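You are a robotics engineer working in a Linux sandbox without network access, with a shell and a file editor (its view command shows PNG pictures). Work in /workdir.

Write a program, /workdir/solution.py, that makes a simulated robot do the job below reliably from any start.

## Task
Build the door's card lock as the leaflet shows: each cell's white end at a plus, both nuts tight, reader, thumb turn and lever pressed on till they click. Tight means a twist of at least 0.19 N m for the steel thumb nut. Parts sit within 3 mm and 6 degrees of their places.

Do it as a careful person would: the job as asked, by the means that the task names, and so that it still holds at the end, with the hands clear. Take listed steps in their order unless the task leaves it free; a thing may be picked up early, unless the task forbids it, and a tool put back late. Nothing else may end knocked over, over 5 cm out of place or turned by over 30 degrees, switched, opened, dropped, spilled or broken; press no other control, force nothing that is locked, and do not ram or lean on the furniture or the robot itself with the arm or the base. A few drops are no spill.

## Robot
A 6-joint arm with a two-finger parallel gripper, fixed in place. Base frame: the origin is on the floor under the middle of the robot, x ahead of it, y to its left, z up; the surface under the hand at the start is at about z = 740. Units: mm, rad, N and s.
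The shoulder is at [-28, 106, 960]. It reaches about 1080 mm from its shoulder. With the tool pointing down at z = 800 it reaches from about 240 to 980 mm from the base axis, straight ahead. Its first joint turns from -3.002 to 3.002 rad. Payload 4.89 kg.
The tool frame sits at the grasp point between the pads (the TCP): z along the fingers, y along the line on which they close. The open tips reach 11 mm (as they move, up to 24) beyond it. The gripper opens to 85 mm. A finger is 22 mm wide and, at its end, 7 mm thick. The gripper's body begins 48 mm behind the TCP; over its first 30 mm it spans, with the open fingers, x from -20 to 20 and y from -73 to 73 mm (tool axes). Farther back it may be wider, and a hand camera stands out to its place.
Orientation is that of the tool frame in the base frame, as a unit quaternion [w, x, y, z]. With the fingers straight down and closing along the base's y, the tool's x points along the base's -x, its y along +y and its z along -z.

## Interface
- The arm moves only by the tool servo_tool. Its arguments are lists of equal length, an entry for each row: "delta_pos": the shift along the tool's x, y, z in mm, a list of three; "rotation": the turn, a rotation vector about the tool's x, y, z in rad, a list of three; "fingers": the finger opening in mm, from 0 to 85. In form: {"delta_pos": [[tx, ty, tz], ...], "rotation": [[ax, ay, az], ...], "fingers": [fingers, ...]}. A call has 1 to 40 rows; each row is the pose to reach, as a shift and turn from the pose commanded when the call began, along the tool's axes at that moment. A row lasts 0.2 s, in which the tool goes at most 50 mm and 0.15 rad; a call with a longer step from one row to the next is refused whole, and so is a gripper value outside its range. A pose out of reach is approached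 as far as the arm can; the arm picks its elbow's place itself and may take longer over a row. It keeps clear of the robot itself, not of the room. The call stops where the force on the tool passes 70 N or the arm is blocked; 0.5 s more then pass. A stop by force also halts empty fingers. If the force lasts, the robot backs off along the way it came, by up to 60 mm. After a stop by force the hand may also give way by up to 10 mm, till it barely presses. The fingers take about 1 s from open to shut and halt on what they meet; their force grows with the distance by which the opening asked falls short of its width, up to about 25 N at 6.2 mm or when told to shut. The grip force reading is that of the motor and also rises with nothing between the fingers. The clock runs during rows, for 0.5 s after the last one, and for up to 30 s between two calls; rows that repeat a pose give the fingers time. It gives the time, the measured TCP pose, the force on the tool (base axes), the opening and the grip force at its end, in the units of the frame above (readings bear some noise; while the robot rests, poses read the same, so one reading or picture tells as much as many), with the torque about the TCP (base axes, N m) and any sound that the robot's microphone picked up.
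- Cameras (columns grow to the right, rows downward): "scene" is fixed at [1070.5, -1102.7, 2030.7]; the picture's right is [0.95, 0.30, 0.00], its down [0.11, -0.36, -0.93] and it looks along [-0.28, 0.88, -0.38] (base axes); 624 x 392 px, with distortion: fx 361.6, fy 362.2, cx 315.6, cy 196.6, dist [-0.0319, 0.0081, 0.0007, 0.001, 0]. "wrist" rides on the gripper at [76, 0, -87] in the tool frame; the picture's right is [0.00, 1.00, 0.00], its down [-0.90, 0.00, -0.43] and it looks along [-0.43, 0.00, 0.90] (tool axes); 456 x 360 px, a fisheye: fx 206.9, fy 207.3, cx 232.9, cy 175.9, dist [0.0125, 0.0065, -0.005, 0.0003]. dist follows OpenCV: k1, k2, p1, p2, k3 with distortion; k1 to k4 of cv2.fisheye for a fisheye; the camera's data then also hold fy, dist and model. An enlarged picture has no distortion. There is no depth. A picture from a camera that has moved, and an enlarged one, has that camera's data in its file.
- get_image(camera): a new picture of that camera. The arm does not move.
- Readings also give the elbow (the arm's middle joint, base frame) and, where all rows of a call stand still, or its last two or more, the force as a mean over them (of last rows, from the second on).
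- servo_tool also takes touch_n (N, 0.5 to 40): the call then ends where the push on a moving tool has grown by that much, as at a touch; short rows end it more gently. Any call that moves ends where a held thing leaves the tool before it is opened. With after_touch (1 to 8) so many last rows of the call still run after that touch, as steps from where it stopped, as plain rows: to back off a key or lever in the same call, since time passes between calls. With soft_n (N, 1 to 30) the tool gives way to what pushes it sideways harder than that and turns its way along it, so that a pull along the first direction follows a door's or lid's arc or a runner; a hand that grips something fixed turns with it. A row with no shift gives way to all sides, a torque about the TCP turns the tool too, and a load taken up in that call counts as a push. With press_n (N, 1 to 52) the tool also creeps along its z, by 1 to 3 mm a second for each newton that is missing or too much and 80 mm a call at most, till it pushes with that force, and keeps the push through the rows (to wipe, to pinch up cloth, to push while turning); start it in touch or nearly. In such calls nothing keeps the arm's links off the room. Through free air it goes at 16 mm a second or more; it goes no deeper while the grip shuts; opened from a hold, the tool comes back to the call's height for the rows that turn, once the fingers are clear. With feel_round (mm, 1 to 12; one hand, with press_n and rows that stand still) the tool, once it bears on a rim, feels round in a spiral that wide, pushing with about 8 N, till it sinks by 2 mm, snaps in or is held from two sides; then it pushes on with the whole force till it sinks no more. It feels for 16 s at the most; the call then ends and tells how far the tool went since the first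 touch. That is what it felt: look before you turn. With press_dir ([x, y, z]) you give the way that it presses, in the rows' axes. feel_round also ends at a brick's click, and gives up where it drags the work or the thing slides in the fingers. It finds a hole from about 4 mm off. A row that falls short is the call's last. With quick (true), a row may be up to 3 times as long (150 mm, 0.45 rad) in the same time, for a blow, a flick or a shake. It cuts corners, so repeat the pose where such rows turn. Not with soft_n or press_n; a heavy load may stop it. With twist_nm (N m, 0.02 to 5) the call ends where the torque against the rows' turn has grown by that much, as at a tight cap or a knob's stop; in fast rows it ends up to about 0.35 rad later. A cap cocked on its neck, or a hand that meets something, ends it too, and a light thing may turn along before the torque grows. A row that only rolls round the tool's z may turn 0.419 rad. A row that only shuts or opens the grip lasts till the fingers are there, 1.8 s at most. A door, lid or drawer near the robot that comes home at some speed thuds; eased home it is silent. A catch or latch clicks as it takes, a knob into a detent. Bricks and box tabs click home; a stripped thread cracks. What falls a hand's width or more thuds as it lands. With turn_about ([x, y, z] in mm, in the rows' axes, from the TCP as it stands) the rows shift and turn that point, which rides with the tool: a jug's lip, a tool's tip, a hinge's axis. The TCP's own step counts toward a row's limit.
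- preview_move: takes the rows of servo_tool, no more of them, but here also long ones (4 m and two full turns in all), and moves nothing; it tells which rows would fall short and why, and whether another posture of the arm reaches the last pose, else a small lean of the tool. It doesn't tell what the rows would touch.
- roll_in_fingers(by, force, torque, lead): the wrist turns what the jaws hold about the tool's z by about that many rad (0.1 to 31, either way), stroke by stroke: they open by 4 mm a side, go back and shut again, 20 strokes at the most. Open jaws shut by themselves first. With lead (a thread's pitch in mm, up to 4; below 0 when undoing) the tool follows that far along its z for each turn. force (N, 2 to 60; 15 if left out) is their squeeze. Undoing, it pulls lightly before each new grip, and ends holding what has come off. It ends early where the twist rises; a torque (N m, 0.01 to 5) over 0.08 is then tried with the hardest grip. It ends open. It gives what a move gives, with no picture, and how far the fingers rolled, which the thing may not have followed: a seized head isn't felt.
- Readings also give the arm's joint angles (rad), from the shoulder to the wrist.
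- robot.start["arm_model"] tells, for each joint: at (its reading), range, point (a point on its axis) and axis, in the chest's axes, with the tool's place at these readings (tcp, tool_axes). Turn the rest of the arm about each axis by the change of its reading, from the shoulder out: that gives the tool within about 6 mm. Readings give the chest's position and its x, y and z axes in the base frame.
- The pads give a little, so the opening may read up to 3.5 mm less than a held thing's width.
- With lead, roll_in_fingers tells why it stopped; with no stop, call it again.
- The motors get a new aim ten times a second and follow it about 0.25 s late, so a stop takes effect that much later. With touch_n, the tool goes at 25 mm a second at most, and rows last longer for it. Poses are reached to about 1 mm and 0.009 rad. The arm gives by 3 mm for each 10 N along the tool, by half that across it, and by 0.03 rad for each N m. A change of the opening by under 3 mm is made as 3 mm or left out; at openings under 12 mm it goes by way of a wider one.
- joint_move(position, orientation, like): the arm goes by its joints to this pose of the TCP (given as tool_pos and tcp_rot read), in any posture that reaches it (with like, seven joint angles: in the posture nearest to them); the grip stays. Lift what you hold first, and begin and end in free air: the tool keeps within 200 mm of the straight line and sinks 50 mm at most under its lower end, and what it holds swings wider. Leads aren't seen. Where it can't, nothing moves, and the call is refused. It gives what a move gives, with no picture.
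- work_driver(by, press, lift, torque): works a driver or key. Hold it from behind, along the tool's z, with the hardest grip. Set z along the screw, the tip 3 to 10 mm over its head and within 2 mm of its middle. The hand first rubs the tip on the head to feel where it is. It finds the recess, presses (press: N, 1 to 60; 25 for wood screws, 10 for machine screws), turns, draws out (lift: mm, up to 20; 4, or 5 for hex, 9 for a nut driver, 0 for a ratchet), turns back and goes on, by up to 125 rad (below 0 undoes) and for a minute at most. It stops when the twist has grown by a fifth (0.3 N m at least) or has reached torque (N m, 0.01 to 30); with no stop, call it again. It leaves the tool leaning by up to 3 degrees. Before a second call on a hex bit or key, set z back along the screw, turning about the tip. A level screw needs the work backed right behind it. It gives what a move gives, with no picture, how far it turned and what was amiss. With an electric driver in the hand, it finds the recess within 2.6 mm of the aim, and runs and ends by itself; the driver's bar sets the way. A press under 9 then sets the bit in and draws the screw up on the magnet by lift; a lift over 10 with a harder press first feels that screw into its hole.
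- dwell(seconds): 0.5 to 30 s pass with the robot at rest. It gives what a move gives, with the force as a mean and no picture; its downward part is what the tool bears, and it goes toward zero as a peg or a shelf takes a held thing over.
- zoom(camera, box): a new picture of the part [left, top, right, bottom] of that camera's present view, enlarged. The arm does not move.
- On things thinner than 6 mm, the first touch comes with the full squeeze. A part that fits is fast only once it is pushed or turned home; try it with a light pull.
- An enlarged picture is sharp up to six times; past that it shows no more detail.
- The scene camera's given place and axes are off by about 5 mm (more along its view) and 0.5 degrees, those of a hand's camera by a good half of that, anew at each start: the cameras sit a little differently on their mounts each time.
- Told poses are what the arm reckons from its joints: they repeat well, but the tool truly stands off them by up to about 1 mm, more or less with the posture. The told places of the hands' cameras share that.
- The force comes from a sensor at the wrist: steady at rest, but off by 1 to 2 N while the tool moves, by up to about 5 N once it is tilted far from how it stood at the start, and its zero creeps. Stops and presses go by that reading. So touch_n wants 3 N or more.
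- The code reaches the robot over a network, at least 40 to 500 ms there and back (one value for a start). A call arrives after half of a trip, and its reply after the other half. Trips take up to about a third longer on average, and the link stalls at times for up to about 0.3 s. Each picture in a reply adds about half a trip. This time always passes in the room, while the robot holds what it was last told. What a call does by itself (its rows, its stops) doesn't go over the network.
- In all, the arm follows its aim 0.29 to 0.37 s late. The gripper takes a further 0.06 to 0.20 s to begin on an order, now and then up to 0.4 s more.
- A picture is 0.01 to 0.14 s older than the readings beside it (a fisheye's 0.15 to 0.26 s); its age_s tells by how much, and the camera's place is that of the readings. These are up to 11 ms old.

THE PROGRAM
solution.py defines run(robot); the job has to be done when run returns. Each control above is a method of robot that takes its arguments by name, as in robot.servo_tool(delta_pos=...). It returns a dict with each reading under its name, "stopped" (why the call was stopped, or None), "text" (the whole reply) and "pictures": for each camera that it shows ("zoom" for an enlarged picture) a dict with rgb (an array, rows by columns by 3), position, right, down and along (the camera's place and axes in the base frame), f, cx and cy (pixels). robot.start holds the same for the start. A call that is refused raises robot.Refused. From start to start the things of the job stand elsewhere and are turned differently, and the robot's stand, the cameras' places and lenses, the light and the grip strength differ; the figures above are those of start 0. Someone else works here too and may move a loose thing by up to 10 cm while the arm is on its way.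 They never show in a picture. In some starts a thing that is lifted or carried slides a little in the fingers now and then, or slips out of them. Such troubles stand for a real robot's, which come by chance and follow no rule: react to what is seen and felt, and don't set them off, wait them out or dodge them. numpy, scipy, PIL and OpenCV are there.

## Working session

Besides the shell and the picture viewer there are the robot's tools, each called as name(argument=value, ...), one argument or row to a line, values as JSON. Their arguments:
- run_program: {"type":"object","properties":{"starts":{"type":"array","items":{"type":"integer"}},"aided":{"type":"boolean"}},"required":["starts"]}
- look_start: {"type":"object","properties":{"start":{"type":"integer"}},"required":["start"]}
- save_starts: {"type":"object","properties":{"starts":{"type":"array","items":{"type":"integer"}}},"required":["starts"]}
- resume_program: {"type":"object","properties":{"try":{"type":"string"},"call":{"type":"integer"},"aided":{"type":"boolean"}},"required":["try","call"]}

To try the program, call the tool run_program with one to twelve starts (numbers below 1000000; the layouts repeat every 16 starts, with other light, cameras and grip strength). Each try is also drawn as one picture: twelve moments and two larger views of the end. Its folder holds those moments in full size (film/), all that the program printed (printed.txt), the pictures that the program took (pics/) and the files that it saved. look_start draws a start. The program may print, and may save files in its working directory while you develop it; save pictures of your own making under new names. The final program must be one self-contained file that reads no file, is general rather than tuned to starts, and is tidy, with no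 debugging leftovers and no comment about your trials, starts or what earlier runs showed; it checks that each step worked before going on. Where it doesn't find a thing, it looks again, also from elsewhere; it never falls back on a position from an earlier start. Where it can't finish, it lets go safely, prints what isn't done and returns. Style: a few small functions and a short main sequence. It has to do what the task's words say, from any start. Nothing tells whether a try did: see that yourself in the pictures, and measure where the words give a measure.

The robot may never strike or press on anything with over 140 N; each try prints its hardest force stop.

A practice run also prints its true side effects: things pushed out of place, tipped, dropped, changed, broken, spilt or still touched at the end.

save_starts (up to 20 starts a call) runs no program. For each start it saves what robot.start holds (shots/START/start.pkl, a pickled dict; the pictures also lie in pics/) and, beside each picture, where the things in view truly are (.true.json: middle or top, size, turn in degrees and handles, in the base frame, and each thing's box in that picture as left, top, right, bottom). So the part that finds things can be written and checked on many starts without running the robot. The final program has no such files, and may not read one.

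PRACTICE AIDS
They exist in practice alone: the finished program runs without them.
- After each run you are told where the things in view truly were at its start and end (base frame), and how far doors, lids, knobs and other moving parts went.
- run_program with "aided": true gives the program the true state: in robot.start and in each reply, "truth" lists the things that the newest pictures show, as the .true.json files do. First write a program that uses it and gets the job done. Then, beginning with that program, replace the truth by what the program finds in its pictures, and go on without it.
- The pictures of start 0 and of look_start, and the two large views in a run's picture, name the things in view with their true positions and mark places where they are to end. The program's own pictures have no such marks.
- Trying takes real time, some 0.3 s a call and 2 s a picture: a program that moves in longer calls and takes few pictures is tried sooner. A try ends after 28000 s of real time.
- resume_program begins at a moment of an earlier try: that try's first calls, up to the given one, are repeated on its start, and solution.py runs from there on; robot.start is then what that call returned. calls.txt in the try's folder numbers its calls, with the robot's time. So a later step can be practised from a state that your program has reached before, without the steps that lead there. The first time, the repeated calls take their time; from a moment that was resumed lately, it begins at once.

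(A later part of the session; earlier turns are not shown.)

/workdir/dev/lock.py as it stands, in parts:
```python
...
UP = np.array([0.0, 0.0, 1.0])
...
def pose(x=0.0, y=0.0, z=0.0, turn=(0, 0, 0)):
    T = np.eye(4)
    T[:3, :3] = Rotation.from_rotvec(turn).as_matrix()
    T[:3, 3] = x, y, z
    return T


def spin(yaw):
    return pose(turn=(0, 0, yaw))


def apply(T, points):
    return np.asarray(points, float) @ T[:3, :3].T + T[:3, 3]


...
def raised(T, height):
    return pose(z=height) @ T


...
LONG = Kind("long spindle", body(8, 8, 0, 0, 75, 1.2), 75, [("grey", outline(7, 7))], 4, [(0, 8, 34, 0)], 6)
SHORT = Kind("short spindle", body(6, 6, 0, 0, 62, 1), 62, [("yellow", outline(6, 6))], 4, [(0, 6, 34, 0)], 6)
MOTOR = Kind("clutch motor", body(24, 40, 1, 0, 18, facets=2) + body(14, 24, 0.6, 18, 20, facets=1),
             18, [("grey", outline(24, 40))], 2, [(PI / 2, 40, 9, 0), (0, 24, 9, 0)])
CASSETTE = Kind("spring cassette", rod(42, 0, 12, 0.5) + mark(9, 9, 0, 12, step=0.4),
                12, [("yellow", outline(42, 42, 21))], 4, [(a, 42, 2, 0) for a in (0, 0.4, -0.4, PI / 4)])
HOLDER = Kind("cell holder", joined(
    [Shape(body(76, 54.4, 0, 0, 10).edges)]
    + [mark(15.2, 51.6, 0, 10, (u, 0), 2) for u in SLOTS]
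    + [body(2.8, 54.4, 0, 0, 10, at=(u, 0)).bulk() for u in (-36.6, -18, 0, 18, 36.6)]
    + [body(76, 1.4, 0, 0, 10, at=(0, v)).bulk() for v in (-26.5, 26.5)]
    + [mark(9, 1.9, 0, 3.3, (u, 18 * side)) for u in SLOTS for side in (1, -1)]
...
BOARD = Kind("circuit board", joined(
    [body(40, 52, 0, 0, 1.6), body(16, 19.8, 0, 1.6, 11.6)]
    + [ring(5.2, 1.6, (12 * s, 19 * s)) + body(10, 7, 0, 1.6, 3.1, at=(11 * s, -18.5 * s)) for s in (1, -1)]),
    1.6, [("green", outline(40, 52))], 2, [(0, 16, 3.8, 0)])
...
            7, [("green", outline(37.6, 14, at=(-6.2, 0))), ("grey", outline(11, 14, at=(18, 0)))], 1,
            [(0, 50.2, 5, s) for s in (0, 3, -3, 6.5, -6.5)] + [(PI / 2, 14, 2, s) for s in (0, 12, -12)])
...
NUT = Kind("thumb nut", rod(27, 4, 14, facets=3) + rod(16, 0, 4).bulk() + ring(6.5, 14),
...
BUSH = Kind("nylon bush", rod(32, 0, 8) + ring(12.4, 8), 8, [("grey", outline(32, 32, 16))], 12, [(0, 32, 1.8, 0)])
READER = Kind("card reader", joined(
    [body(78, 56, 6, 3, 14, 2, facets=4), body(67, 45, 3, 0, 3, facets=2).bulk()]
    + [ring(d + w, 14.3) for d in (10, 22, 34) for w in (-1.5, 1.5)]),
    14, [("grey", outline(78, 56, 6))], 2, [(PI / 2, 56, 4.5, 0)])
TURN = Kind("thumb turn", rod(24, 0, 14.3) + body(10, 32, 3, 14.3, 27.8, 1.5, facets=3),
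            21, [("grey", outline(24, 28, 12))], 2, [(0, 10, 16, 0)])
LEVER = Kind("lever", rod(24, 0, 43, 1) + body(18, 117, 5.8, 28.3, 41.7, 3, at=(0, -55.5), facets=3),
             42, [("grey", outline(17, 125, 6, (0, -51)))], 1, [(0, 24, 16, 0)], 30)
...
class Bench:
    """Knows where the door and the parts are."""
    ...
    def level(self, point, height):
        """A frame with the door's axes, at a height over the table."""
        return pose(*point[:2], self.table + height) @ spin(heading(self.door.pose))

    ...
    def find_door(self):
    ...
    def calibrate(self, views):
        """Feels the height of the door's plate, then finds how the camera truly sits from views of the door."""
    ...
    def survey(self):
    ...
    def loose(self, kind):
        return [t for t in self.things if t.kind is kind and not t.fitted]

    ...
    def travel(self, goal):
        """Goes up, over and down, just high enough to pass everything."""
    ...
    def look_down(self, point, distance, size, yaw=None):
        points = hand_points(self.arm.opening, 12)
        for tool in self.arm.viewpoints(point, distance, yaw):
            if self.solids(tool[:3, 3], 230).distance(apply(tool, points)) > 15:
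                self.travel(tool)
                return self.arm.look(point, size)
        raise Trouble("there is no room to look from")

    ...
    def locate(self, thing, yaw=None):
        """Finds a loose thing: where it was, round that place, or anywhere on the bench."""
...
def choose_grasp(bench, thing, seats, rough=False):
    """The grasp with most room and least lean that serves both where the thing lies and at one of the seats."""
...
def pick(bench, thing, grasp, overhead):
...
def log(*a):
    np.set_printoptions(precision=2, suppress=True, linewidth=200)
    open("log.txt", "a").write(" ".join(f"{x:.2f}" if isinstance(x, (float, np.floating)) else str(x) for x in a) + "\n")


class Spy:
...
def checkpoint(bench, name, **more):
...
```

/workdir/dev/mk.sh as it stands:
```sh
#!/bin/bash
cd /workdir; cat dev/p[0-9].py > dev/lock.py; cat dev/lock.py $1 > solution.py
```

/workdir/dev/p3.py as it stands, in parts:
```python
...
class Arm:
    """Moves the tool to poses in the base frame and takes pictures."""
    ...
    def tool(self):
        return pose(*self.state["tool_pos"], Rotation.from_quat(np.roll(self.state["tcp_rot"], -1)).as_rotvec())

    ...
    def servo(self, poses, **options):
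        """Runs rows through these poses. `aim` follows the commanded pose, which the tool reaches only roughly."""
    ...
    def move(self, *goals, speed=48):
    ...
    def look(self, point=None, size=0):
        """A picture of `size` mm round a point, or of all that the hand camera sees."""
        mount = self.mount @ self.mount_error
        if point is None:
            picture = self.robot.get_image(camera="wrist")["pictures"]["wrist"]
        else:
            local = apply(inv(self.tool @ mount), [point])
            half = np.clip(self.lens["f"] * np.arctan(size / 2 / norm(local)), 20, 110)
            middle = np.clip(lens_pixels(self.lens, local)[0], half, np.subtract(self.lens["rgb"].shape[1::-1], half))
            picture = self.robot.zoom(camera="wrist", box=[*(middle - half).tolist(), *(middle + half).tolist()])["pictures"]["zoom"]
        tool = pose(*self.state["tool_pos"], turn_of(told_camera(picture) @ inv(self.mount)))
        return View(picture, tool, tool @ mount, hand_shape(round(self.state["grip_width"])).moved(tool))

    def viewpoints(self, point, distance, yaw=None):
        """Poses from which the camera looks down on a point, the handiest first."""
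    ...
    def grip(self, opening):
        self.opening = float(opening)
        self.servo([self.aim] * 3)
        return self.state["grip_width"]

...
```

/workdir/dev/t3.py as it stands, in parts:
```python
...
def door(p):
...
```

View /workdir/pics/m.png

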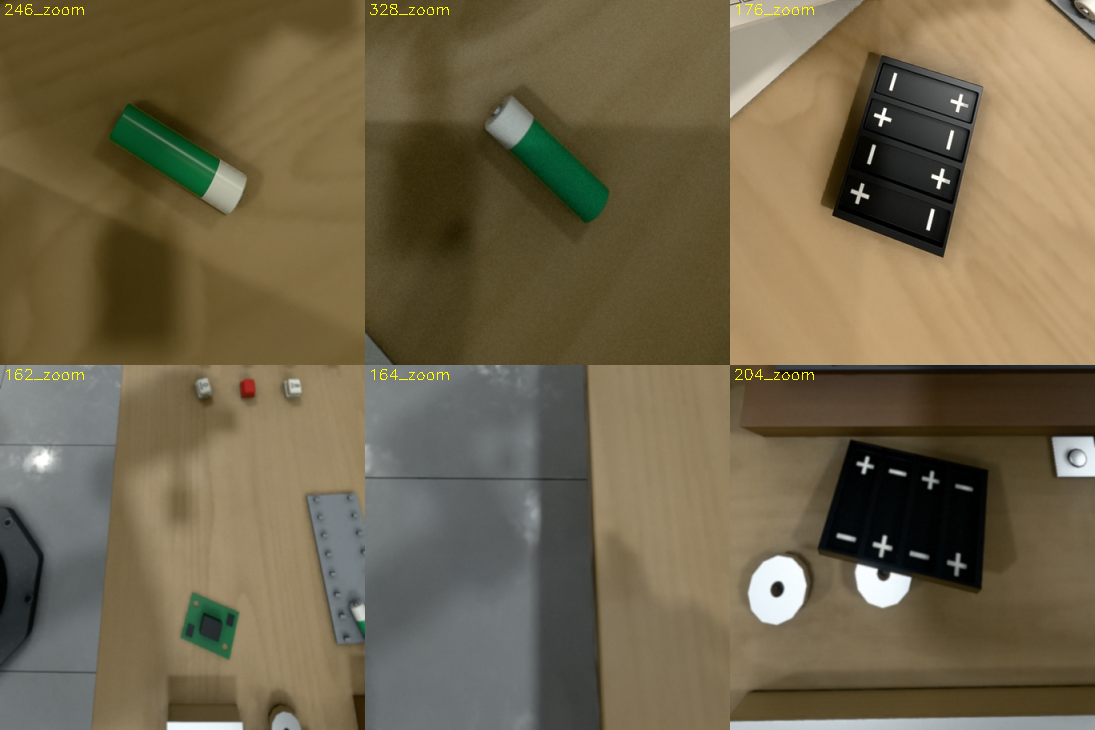

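```bash
cd /workdir && cat > dev/e7.py <<'EOF'


def run(robot):
    import pickle
    bench = Bench(Arm(Spy(robot)))
    arm = bench.arm
    bench.calibrate(bench.find_door())
    bench.survey()
    checkpoint(bench, "0")
    rng = np.random.default_rng(int(abs(robot.start["tool_pos"][0]) * 10 + bench.door.pose[0, 3] * 100))
    spots = [(-160, -52), (-95, -56), (-30, -50), (40, -58), (100, -50), (160, -55), (-178, 10), (176, 0), (-120, 52), (-40, 50), (50, 55), (130, 50), (-95, 10), (20, 0), (85, 15), (-40, -25)]
    rng.shuffle(spots)
    things = [t for k in (LONG, SHORT, LEVER, HOLDER, BOARD, MOTOR, READER, TURN, NUT, CASSETTE, BUSH) for t in bench.loose(k)] + bench.loose(CELL)[:3]
    for n, (thing, (u, v)) in enumerate(zip(things, spots)):
        try:
            seats = [bench.door.pose @ pose(u, v, 45) @ spin(a + rng.uniform(0, 1)) for a in (0, 2, 4)]
            view = bench.locate(thing)
            grasp = choose_grasp(bench, thing, seats)
            if not grasp:
                continue
            pick(bench, thing, grasp, view)
            bench.travel(grasp.seat @ inv(bench.in_hand))
            arm.opening = min(85, grasp.width + 15)
            arm.servo([arm.aim] * 5)
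            bench.held = None
            arm.move(raised(arm.aim, 60))
            drop = grasp.seat[:3, 3] * [1, 1, 0] + bench.table * UP
            thing.pose = bench.level(drop, 0)
            views = [bench.look_down(drop, 400, 330)]
            first = {"card reader": "reader", "cell holder": "holder", "lever": "lever", "cell": "green"}.get(thing.kind.name, thing.kind.name)
            truth = min((t for t in arm.robot.truth if first in t["name"]), key=lambda t: norm(np.array(t["centre"]) - drop))
            c = np.array(truth["centre"])
            for k in range(3):
                bench.look_down.__func__
                off = 65 * np.array([np.cos(k * 2.1), np.sin(k * 2.1), 0])
                bench.travel(arm.viewpoints(c + off, 270)[0])
                views.append(arm.look(c, 2 * thing.kind.radius + 70))
            log("CASE", n, thing.kind.name, (u, v), truth, apply(inv(bench.door.pose), c))
            thing.pose = bench.level(c, 0)
            pickle.dump(dict(index=bench.things.index(thing), truth=truth, drop=drop, views=[(w.lens, w.tool, w.camera, round(arm.state["grip_width"])) for w in views]), open(f"case{n}.pkl", "wb"))
        except (Trouble, ValueError) as t:
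            log("TROUBLE", t)
            bench.held = None
            arm.grip(70)
            arm.move(raised(arm.aim, 60))
EOF
bash dev/mk.sh dev/e7.py
```

```text
(no output)
```

run_program(
  starts=[7,3,6],
  aided=true,
)

```text
start 7: the program ran to its end; ended at 739 s after 322 calls; force stops 0; side effects: none; picture: runs/024_start7/film.png
truly, at the start (base frame, mm): long spindle middle [694.0, -336.0, 783.0], turned -81.0 degrees; short spindle middle [701.0, -379.0, 777.0], turned -81.0 degrees; spring cassette middle [530.0, -405.0, 746.0], turned 114.0 degrees; clutch motor middle [533.0, -283.0, 750.0], turned 72.0 degrees; circuit board middle [508.0, 255.0, 746.0], turned -172.0 degrees; cell holder middle [503.0, 151.0, 745.0], turned 75.0 degrees; green cell middle [651.0, 199.0, 747.0], turned -55.0 degrees; green cell middle [809.0, 199.0, 747.0], turned 26.0 degrees; green cell middle [714.0, 93.0, 747.0], turned -180.0 degrees; green cell middle [793.0, 77.0, 747.0], turned 131.0 degrees; lock cover middle [495.0, -71.0, 754.0], turned -88.0 degrees; nylon bush middle [584.0, 145.0, 744.0], turned -75.0 degrees; steel thumb nut middle [628.0, 72.0, 747.0], turned 137.0 degrees; steel thumb nut middle [600.0, -125.0, 747.0], turned -66.0 degrees; card reader middle [448.0, -413.0, 747.0], turned -87.0 degrees; thumb turn middle [611.0, -253.0, 754.0], turned 83.0 degrees
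truly, at the end (base frame, mm): long spindle middle [792.0, -68.0, 744.0], turned 28.0 degrees; short spindle middle [724.0, 5.0, 814.0], turned 50.0 degrees; spring cassette middle [802.0, -141.0, 746.0], turned 80.0 degrees; clutch motor middle [665.0, 63.0, 790.0], turned 178.0 degrees; circuit board middle [718.0, 125.0, 747.0], turned -114.0 degrees; cell holder middle [768.0, -346.0, 745.0], turned 82.0 degrees; green cell middle [612.0, -83.0, 747.0], turned 9.0 degrees; green cell middle [632.0, -54.0, 747.0], turned -161.0 degrees; green cell middle [730.0, -174.0, 797.0], turned 164.0 degrees; lock cover middle [495.0, -71.0, 754.0], turned -88.0 degrees; nylon bush middle [767.0, 30.0, 784.0], turned -66.0 degrees; steel thumb nut middle [559.0, -121.0, 752.0], turned -45.0 degrees; steel thumb nut middle [665.0, -190.0, 787.0], turned -83.0 degrees; card reader middle [644.0, -258.0, 782.0], turned -101.0 degrees; thumb turn middle [609.0, -253.0, 754.0], turned 80.0 degrees; lever handle middle [563.0, 1.0, 751.0], turned 89.0 degrees

start 3: the program ran to its end; ended at 630 s after 330 calls; force stops 0; side effects: none; picture: runs/024_start3/film.png
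truly, at the start (base frame, mm): spring cassette middle [739.0, 221.0, 746.0], turned -10.0 degrees; clutch motor middle [654.0, 351.0, 750.0], turned -84.0 degrees; circuit board middle [365.0, 439.0, 746.0], turned 141.0 degrees; cell holder middle [392.0, 569.0, 745.0], turned 14.0 degrees; green cell middle [421.0, 667.0, 747.0], turned 97.0 degrees; lock cover middle [543.0, 332.0, 754.0], turned -43.0 degrees; nylon bush middle [412.0, 348.0, 744.0], turned 69.0 degrees; steel thumb nut middle [509.0, 500.0, 747.0], turned -139.0 degrees; steel thumb nut middle [559.0, 461.0, 747.0], turned -104.0 degrees; card reader middle [684.0, 142.0, 747.0], turned 42.0 degrees; thumb turn middle [701.0, 291.0, 754.0], turned 50.0 degrees; lever handle middle [937.0, 245.0, 791.0], turned -47.0 degrees; zero button middle [202.0, 682.0, 751.0], turned -32.0 degrees; one button middle [163.0, 721.0, 751.0], turned -49.0 degrees; red service button middle [244.0, 725.0, 751.0], turned -43.0 degrees; five button middle [124.0, 760.0, 751.0], turned -55.0 degrees
truly, at the end (base frame, mm): long spindle middle [665.0, 483.0, 794.0], turned 64.0 degrees; short spindle middle [684.0, 541.0, 811.0], turned -38.0 degrees; spring cassette middle [739.0, 220.0, 746.0], turned -9.0 degrees; clutch motor middle [467.0, 789.0, 752.0], turned 32.0 degrees; circuit board middle [589.0, 384.0, 747.0], turned -172.0 degrees; cell holder middle [568.0, 455.0, 759.0], turned -43.0 degrees; green cell middle [746.0, 427.0, 797.0], turned 118.0 degrees; green cell middle [625.0, 593.0, 787.0], turned -20.0 degrees; lock cover middle [543.0, 332.0, 754.0], turned -43.0 degrees; nylon bush middle [622.0, 460.0, 784.0], turned 83.0 degrees; steel thumb nut middle [715.0, 292.0, 747.0],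 turned 113.0 degrees; card reader middle [637.0, 354.0, 752.0], turned -12.0 degrees; thumb turn middle [802.0, 420.0, 794.0], turned 83.0 degrees; lever handle middle [790.0, 250.0, 761.0], turned 84.0 degrees; spindle block middle [914.0, 284.0, 767.0], turned -47.0 degrees; leaflet middle [823.0, 625.0, 873.0], turned -45.0 degrees

start 6: the program ran to its end; ended at 519 s after 287 calls; force stops 0; side effects: none; picture: runs/024_start6/film.png
truly, at the start (base frame, mm): long spindle middle [202.0, -752.0, 783.0], turned -122.0 degrees; short spindle middle [180.0, -789.0, 777.0], turned -122.0 degrees; spring cassette middle [109.0, -682.0, 746.0], turned -108.0 degrees; clutch motor middle [251.0, -844.0, 750.0], turned -125.0 degrees; circuit board middle [517.0, -186.0, 746.0], turned -123.0 degrees; cell holder middle [440.0, -297.0, 745.0], turned -176.0 degrees; green cell middle [537.0, -417.0, 751.0], turned -45.0 degrees; lock cover middle [204.0, -414.0, 754.0], turned -128.0 degrees; nylon bush middle [477.0, -375.0, 744.0], turned -54.0 degrees; steel thumb nut middle [368.0, -393.0, 747.0], turned -158.0 degrees; steel thumb nut middle [282.0, -482.0, 747.0], turned 86.0 degrees; card reader middle [-24.0, -619.0, 747.0], turned 36.0 degrees; thumb turn middle [228.0, -542.0, 754.0], turned 131.0 degrees; lever handle middle [112.0, -801.0, 791.0], turned -122.0 degrees; spindle block middle [144.0, -769.0, 767.0], turned -122.0 degrees; body wash bottle middle [-46.0, -859.0, 804.0], turned -134.0 degrees
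truly, at the end (base frame, mm): long spindle middle [394.0, -679.0, 744.0], turned -22.0 degrees; short spindle middle [293.0, -562.0, 743.0], turned -43.0 degrees; spring cassette middle [109.0, -682.0, 746.0], turned -108.0 degrees; clutch motor middle [326.0, -644.0, 800.0], turned -90.0 degrees; circuit board middle [373.0, -300.0, 746.0], turned 125.0 degrees; cell holder middle [222.0, -562.0, 759.0], turned -37.0 degrees; green cell middle [354.0, -512.0, 787.0], turned -108.0 degrees; green cell middle [669.0, -502.0, 747.0], turned -146.0 degrees; green cell middle [329.0, -426.0, 747.0], turned 167.0 degrees; green cell middle [541.0, -415.0, 751.0], turned -45.0 degrees; lock cover middle [204.0, -414.0, 754.0], turned -128.0 degrees; nylon bush middle [279.0, -524.0, 744.0], turned 143.0 degrees; steel thumb nut middle [518.0, -435.0, 747.0], turned 159.0 degrees; card reader middle [31.0, -674.0, 747.0], turned 33.0 degrees; thumb turn middle [228.0, -532.0, 754.0], turned 171.0 degrees; lever handle middle [472.0, -598.0, 761.0], turned -41.0 degrees
```

```bash
cd /workdir && wc -l dev/p[0-9].py && cat dev/p1.py
```

```text
  339 dev/p1.py
   79 dev/p2.py
  138 dev/p3.py
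  210 dev/p4.py
  196 dev/p5.py
  130 dev/p6.py
   57 dev/p9.py
 1149 total
"""Builds the door's card lock as the leaflet shows.

Every part is a small 3D model that is found and fitted in the hand camera's pictures.
Poses are 4 x 4 matrices in the base frame; lengths are in mm, angles in rad.
"""
from dataclasses import dataclass, field
from functools import lru_cache
from itertools import combinations, product

import cv2
import numpy as np
from numpy.linalg import inv, norm
from scipy.spatial.transform import Rotation

PI = np.pi
UP = np.array([0.0, 0.0, 1.0])
TABLE = 740.0


class Trouble(Exception):
    """A step did not work out."""


# ---------------------------------------------------------------- poses

def pose(x=0.0, y=0.0, z=0.0, turn=(0, 0, 0)):
    T = np.eye(4)
    T[:3, :3] = Rotation.from_rotvec(turn).as_matrix()
    T[:3, 3] = x, y, z
    return T


def spin(yaw):
    return pose(turn=(0, 0, yaw))


def apply(T, points):
    return np.asarray(points, float) @ T[:3, :3].T + T[:3, 3]


def turn_of(T):
    return Rotation.from_matrix(T[:3, :3]).as_rotvec()


def heading(T):
    return np.arctan2(T[1, 0], T[0, 0])


def raised(T, height):
    return pose(z=height) @ T


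def unit(v):
    return v / (norm(v, axis=-1, keepdims=True) + 1e-12)


def wrap(angle):
    return (angle + PI) % (2 * PI) - PI


DOWN = pose(turn=(0, PI, 0))


def tool_pose(point, yaw, lean=(0, 0, 0)):
    """The tool pointing down, its camera looking along yaw, then leant by a rotation vector."""
    return pose(*point, turn=lean) @ spin(yaw) @ DOWN


def yaw_and_lean(tool):
    axis = np.cross(-UP, tool[:3, 2])
    lean = unit(axis) * np.arctan2(norm(axis), -tool[2, 2])
    return turn_of(pose(turn=-lean) @ tool @ DOWN)[2], lean


# ---------------------------------------------------------------- shapes

@dataclass
class Shape:
    """Edge samples (point, tangent, the two faces' normals, is it only an outline) and convex solids."""
    edges: np.ndarray = field(default_factory=lambda: np.zeros((0, 13)))
    solids: list = field(default_factory=list)

    def __add__(self, other):
        return Shape(np.vstack([self.edges, other.edges]), self.solids + other.solids)

    def moved(self, T):
        edges = self.edges.copy()
        edges[:, :12] = (edges[:, :12].reshape(-1, 3) @ T[:3, :3].T).reshape(-1, 12)
        edges[:, :3] += T[:3, 3]
        back = inv(T)
        return Shape(edges, [planes @ back for planes in self.solids])

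    def bulk(self):
        return Shape(solids=self.solids)

    def hides(self, points, eye):
        """Which points a solid hides from the eye."""
        hidden = np.zeros(len(points), bool)
        for planes in self.solids:
            gap = points @ planes[:, :3].T + planes[:, 3] + 0.15
            rate = (eye - points) @ planes[:, :3].T + 1e-9
            enter = np.where(rate < 0, -gap / rate, 0).max(1)
            hidden |= np.maximum(enter, 0) < np.minimum(np.where(rate > 0, -gap / rate, 1).min(1), 1)
        return hidden

    def seen_from(self, eye):
        ray = eye - self.edges[:, :3]
        a, b = (ray * self.edges[:, 6:9]).sum(1) > 0, (ray * self.edges[:, 9:12]).sum(1) > 0
        edges = self.edges[np.where(self.edges[:, 12] > 0, a ^ b, a | b)]
        return edges[~self.hides(edges[:, :3], eye)]

    def distance(self, points):
        """About how near the points come to the solids; below 0 inside."""
        return min([(points @ p[:, :3].T + p[:, 3]).max(1).min() for p in self.solids], default=1e3)


def outline(a, b, r=0, at=(0, 0), facets=12):
    """The corners, anticlockwise, of an a x b rectangle rounded by r."""
    r = min(r, a / 2, b / 2)
    arcs = []
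    for k, sign in enumerate([(1, 1), (-1, 1), (-1, -1), (1, -1)]):
        t = (k + np.linspace(0, 1, facets + 1)) * PI / 2
        arcs.append(np.multiply(sign, [a / 2 - r, b / 2 - r]) + r * np.c_[np.cos(t), np.sin(t)])
    corners = np.vstack(arcs)
    return corners[norm(corners - np.roll(corners, 1, 0), axis=1) > 1e-6] + at


def edge_samples(starts, ends, faces1, faces2, step, outline_only=False):
    rows = []
    for a, b, n1, n2 in zip(*np.broadcast_arrays(starts, ends, faces1, faces2)):
        count = max(1, round(norm(b - a) / step))
        points = a + ((np.arange(count) + 0.5) / count)[:, None] * (b - a)
        rows.append(np.c_[points, np.tile(np.r_[unit(b - a), n1, n2, outline_only], (count, 1))])
    return np.vstack(rows)


def body(a, b, r, z0, z1, chamfer=0, at=(0, 0), facets=12, step=1.0):
    """An upright prism on a rounded rectangle, with an optional chamfer round its top."""
    levels = [(z0, 0), (z1 - chamfer, 0)] + [(z1, chamfer)] * (chamfer > 0)
    rings = [np.insert(outline(a - 2 * inset, b - 2 * inset, r, at, facets), 2, z, 1) for z, inset in levels]
    walls = [unit(np.cross(np.roll(low, -1, 0) - low, high - low)) for low, high in zip(rings, rings[1:])]
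    faces = [-UP] + walls + [UP]
    edges = [edge_samples(ring, np.roll(ring, -1, 0), below, above, step)
             for ring, below, above in zip(rings, faces, faces[1:])]
    edges.append(edge_samples(rings[0], rings[1], np.roll(walls[0], 1, 0), walls[0], step, r > 0))
    planes = [np.c_[wall, -(wall * ring).sum(1)] for wall, ring in zip(walls, rings)]
    return Shape(np.vstack(edges), [np.vstack(planes + [[0, 0, 1, -z1], [0, 0, -1, z0]])])


def rod(d, z0, z1, chamfer=0, at=(0, 0), facets=12):
    return body(d, d, d / 2, z0, z1, chamfer, at, facets)


def mark(a, b, r, z, at=(0, 0), step=0.7):
    """The rim of a hole or of a printed mark on a level face."""
    ring = np.insert(outline(a, b, r, at, 8), 2, z, 1)
    return Shape(edge_samples(ring, np.roll(ring, -1, 0), UP, UP, step))


def ring(d, z, at=(0, 0)):
    return mark(d, d, d / 2, z, at)


def joined(shapes):
    return sum(shapes, Shape())


@dataclass(eq=False)
class Kind:
    """A kind of thing; its frame is under the middle of its foot."""
    name: str
    shape: Shape
    level: float      # height of the face by which it is searched
    patches: list     # (colour, outline) on that face
    symmetry: int     # ways round that count as the same
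    grips: list = ()  # (closing direction, width, height of the fingertips, shift to the side), the best first
    stand: float = 0  # height of its foot over the table before it is fitted

    def __post_init__(self):
        low, high = self.shape.edges[:, :3].min(0), self.shape.edges[:, :3].max(0)
        self.middle, self.height, self.radius = (low + high) / 2, high[2], norm(high - low) / 2


SLOTS = (-27, -9, 9, 27)
PLUS_SIDE = (1, -1, 1, -1)
STUDS, PINS = (-146, 146), ((-40, -19), (-16, 19))
HOLDER_AT, BOARD_AT, MOTOR_AT, LEVER_AT, TURN_AT = -92, -28, 12, 56, 106
LYING = pose(z=7, turn=(0, PI / 2, 0))

DOOR = Kind("door", joined(
    [body(316, 59, 0, -10, 0, step=2), body(350, 110, 0, -50, -10, step=4),
     mark(77.2, 55.6, 0, 0, (HOLDER_AT, 0), 2), mark(25.2, 41.2, 0, 0, (MOTOR_AT, 0), 1.5),
     mark(8.6, 8.6, 0, 0, (LEVER_AT, 0)), mark(6.6, 6.6, 0, 0, (TURN_AT, 0)), body(22, 156, 0, -50, -42).bulk()]
    + [rod(8, 0, 3.2, 0, at, 4) + rod(4, 3.2, 11.2, 0.8, at, 3) for at in PINS]
    + [rod(10, 0, 16, 0, (u, 0), 4) + rod(6, 16, 32, 1, (u, 0), 4) for u in STUDS]),
    0, [("grey", outline(316, 59))], 1, stand=50)
LONG = Kind("long spindle", body(8, 8, 0, 0, 75, 1.2), 75, [("grey", outline(7, 7))], 4, [(0, 8, 34, 0)], 6)
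SHORT = Kind("short spindle", body(6, 6, 0, 0, 62, 1), 62, [("yellow", outline(6, 6))], 4, [(0, 6, 34, 0)], 6)
MOTOR = Kind("clutch motor", body(24, 40, 1, 0, 18, facets=2) + body(14, 24, 0.6, 18, 20, facets=1),
             18, [("grey", outline(24, 40))], 2, [(PI / 2, 40, 9, 0), (0, 24, 9, 0)])
CASSETTE = Kind("spring cassette", rod(42, 0, 12, 0.5) + mark(9, 9, 0, 12, step=0.4),
                12, [("yellow", outline(42, 42, 21))], 4, [(a, 42, 2, 0) for a in (0, 0.4, -0.4, PI / 4)])
HOLDER = Kind("cell holder", joined(
    [Shape(body(76, 54.4, 0, 0, 10).edges)]
    + [mark(15.2, 51.6, 0, 10, (u, 0), 2) for u in SLOTS]
    + [body(2.8, 54.4, 0, 0, 10, at=(u, 0)).bulk() for u in (-36.6, -18, 0, 18, 36.6)]
    + [body(76, 1.4, 0, 0, 10, at=(0, v)).bulk() for v in (-26.5, 26.5)]
    + [mark(9, 1.9, 0, 3.3, (u, 18 * side)) for u in SLOTS for side in (1, -1)]
    + [mark(1.9, 9, 0, 3.3, (u, 18 * side)) for u, side in zip(SLOTS, PLUS_SIDE)]),
    10, [("grey", outline(76, 54.4))], 2, [(PI / 2, 54.4, 4, 0)])
BOARD = Kind("circuit board", joined(
    [body(40, 52, 0, 0, 1.6), body(16, 19.8, 0, 1.6, 11.6)]
    + [ring(5.2, 1.6, (12 * s, 19 * s)) + body(10, 7, 0, 1.6, 3.1, at=(11 * s, -18.5 * s)) for s in (1, -1)]),
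    1.6, [("green", outline(40, 52))], 2, [(0, 16, 3.8, 0)])
CELL = Kind("cell", (rod(14.1, -25.1, 12.35) + rod(14.1, 12.35, 23.3) + rod(5, 23.3, 25.1, facets=3)).moved(LYING),
            7, [("green", outline(37.6, 14, at=(-6.2, 0))), ("grey", outline(11, 14, at=(18, 0)))], 1,
            [(0, 50.2, 5, s) for s in (0, 3, -3, 6.5, -6.5)] + [(PI / 2, 14, 2, s) for s in (0, 12, -12)])
COVER = Kind("lock cover", joined(
    [body(324.2, 66, 0, 0, 29, step=2), mark(67.7, 45.7, 3, 29, (HOLDER_AT, 0), 1.5),
     ring(13.5, 29, (LEVER_AT, 0)), ring(10.6, 29, (TURN_AT, 0))] + [ring(6.8, 29, (u, 0)) for u in STUDS]),
    29, [("grey", outline(324, 66))], 1, [(PI / 2, 66, 6, 0)])
NUT = Kind("thumb nut", rod(27, 4, 14, facets=3) + rod(16, 0, 4).bulk() + ring(6.5, 14),
           14, [("grey", outline(27, 27, 13.5))], 12, [(PI / 12, 26.5, 4, 0)])
BUSH = Kind("nylon bush", rod(32, 0, 8) + ring(12.4, 8), 8, [("grey", outline(32, 32, 16))], 12, [(0, 32, 1.8, 0)])
READER = Kind("card reader", joined(
    [body(78, 56, 6, 3, 14, 2, facets=4), body(67, 45, 3, 0, 3, facets=2).bulk()]
    + [ring(d + w, 14.3) for d in (10, 22, 34) for w in (-1.5, 1.5)]),
    14, [("grey", outline(78, 56, 6))], 2, [(PI / 2, 56, 4.5, 0)])
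TURN = Kind("thumb turn", rod(24, 0, 14.3) + body(10, 32, 3, 14.3, 27.8, 1.5, facets=3),
            21, [("grey", outline(24, 28, 12))], 2, [(0, 10, 16, 0)])
LEVER = Kind("lever", rod(24, 0, 43, 1) + body(18, 117, 5.8, 28.3, 41.7, 3, at=(0, -55.5), facets=3),
             42, [("grey", outline(17, 125, 6, (0, -51)))], 1, [(0, 24, 16, 0)], 30)
REST = Kind("cell rest", joined([body(136, 60, 0, 0, 3, step=2)] + [
    body(3, 8, 0, 3, 9, at=at).bulk() for at in product(range(-63, 64, 18), (-20, 20))]),
    3, [("grey", outline(136, 60))], 2)
RACK = Kind("spindle block", body(124, 60, 0, 0, 30, step=2) + body(16, 84, 0, 0, 55, at=(44, -70)).bulk(), 30, [], 1)
ON_RACK = {LONG: -45, SHORT: -2, LEVER: 44}
LEAFLET = Kind("leaflet", (body(420, 324, 0, -4, 0, at=(0, 162), step=6) + body(420, 324, 0, -150, 0, at=(0, 162)).bulk())
               .moved(pose(z=3, turn=(0.95, 0, 0))), 3, [("grey", outline(420, 30, at=(0, 15)))], 1)


# ---------------------------------------------------------------- pictures

class View:
    """One picture of the hand camera; `camera` is its pose, `cover` what hides things in it."""

    def __init__(self, picture, tool, camera, cover):
        self.lens, self.tool, self.camera, self.cover = picture, tool, camera, cover
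        self.rgb = np.asarray(picture["rgb"], np.float32)
        self.tones = cv2.GaussianBlur(12 * np.sqrt(self.rgb + 8), (0, 0), 0.8)
        self.grain = 0.2 + np.median(norm(self.tones[2:] - self.tones[:-2], axis=2)) / 2

    def pixels(self, local):
        return lens_pixels(self.lens, local)

    def shows(self, local, margin=4):
        uv = self.pixels(local)
        return (local[:, 2] > 10) & (uv > margin).all(1) & (uv < np.subtract(self.rgb.shape[1::-1], margin + 1)).all(1)

    def nearest_edges(self, local, tangents, reach):
        """For points in the camera's frame: the nearest edge's pixel, the normal and how clear the edge is."""
        uv = self.pixels(local)
        along = unit(self.pixels(local + 0.1 * tangents) - uv)
        across = along[:, ::-1] * [1, -1]
        steps = np.arange(-np.ceil(reach) - 2, np.ceil(reach) + 3)
        slopes = []
        for shift in (-2, 0, 2):
            spots = ((uv + shift * along)[:, None] + steps[:, None] * across[:, None]).astype(np.float32)
            profile = cv2.remap(self.tones, spots, None, cv2.INTER_LINEAR, borderMode=cv2.BORDER_REPLICATE)
            slopes.append((profile[:, 2:] - profile[:, :-2]) / 2)
        slope = np.maximum(norm(np.mean(slopes, 0), axis=2) - 0.5 * norm(slopes[0] - slopes[2], axis=2) / 2, 0)
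        before, here, after, steps = slope[:, :-2], slope[:, 1:-1], slope[:, 2:], steps[2:-2]
        merit = np.sqrt(here) * ((here >= before) & (here >= after)) * np.exp(-(steps / reach) ** 2)
        best = np.arange(len(uv)), merit.argmax(1)
        a, b, c = before[best], here[best], after[best]
        offset = steps[best[1]] + np.clip(0.5 * (a - c) / np.minimum(a - 2 * b + c, -1e-6), -0.5, 0.5)
        clear = np.clip((b / self.grain - 1.2) / 2, 0, 1) * (merit[best] > 0)
        return uv + offset[:, None] * across, across, clear


def told_camera(picture):
    axes = np.c_[picture["right"], picture["down"], picture["along"]]
    return pose(*picture["position"], Rotation.from_matrix(axes).as_rotvec())


def lens_pixels(lens, local):
    flat = local[:, :2] / np.maximum(local[:, 2:], 1e-3)
    if lens.get("model") == "fisheye":
        radius = norm(local[:, :2], axis=1, keepdims=True)
        angle = np.arctan2(radius, local[:, 2:])
        flat = unit(local[:, :2]) * angle * np.polyval([*lens["dist"][::-1], 1], angle ** 2)
    return flat * [lens["f"], lens.get("fy", lens["f"])] + [lens["cx"] - 0.5, lens["cy"] - 0.5]


def fit(shape, guess, views, slack, reach=1.5, mount_slack=(0,) * 6):
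    """Moves a shape until its edges lie on those in the pictures.

    slack: how far off the guess may be along and about its own axes; reach: how far to look at first.
    With mount_slack the camera's mount is fitted too. Gives the pose, the share of the visible edges
    that were found, and the mount's correction.
    """
    scale = np.r_[slack, mount_slack]
    x = np.zeros(12)

    def poses(x):
        d = x * scale
        return guess @ pose(*d[:3], d[3:6]), pose(*d[6:9], d[9:])

    def misses(x):
        T, mount = poses(x)
        return np.concatenate([((view.pixels(apply(inv(view.camera @ mount) @ T, points)) - found) * across).sum(1)
                               for view, points, found, across, _, _ in matches])

    for span in [reach * 0.7 ** k for k in range(12) if reach * 0.7 ** k > 0.5] + [0.5, 0.5]:
        T, mount = poses(x)
        matches = []
        for view in views:
            to_camera = inv(view.camera @ mount) @ T
            edges = shape.seen_from(inv(to_camera)[:3, 3])
            edges = edges[view.shows(apply(to_camera, edges[:, :3]))]
            edges = edges[~view.cover.hides(apply(T, edges[:, :3]), view.camera[:3, 3])]
            if len(edges):
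                local = apply(to_camera, edges[:, :3])
                pixels = np.clip(span * view.lens["f"] / local[:, 2].mean(), 2, 40)
                found = view.nearest_edges(local, edges[:, 3:6] @ to_camera[:3, :3].T, pixels)
                matches.append((view, edges[:, :3], *found, np.tile([pixels, 160 / len(edges)], (len(edges), 1))))
        if sum(len(match[1]) for match in matches) < 15:
            return guess, 0.0, np.eye(4)
        clear, (pixels, share) = (np.concatenate([match[k] for match in matches]).T for k in (4, 5))
        miss = misses(x)
        slopes = np.array([(misses(x + 1e-3 * e) - miss) / 1e-3 if s else 0 * miss
                           for e, s in zip(np.eye(12), scale)]).T
        step = np.zeros(12)
        for _ in range(6):
            weight = clear * share / pixels / (1 + (3 * (miss + slopes @ step) / pixels) ** 2) ** 1.5
            step = -np.linalg.solve(slopes.T @ (slopes * weight[:, None]) + np.eye(12), slopes.T @ (weight * miss) + x)
        x = x + step
    support = np.mean(clear * (np.abs(miss + slopes @ step) < 0.6 * pixels))
    return poses(x)[0], support, poses(x)[1]
```

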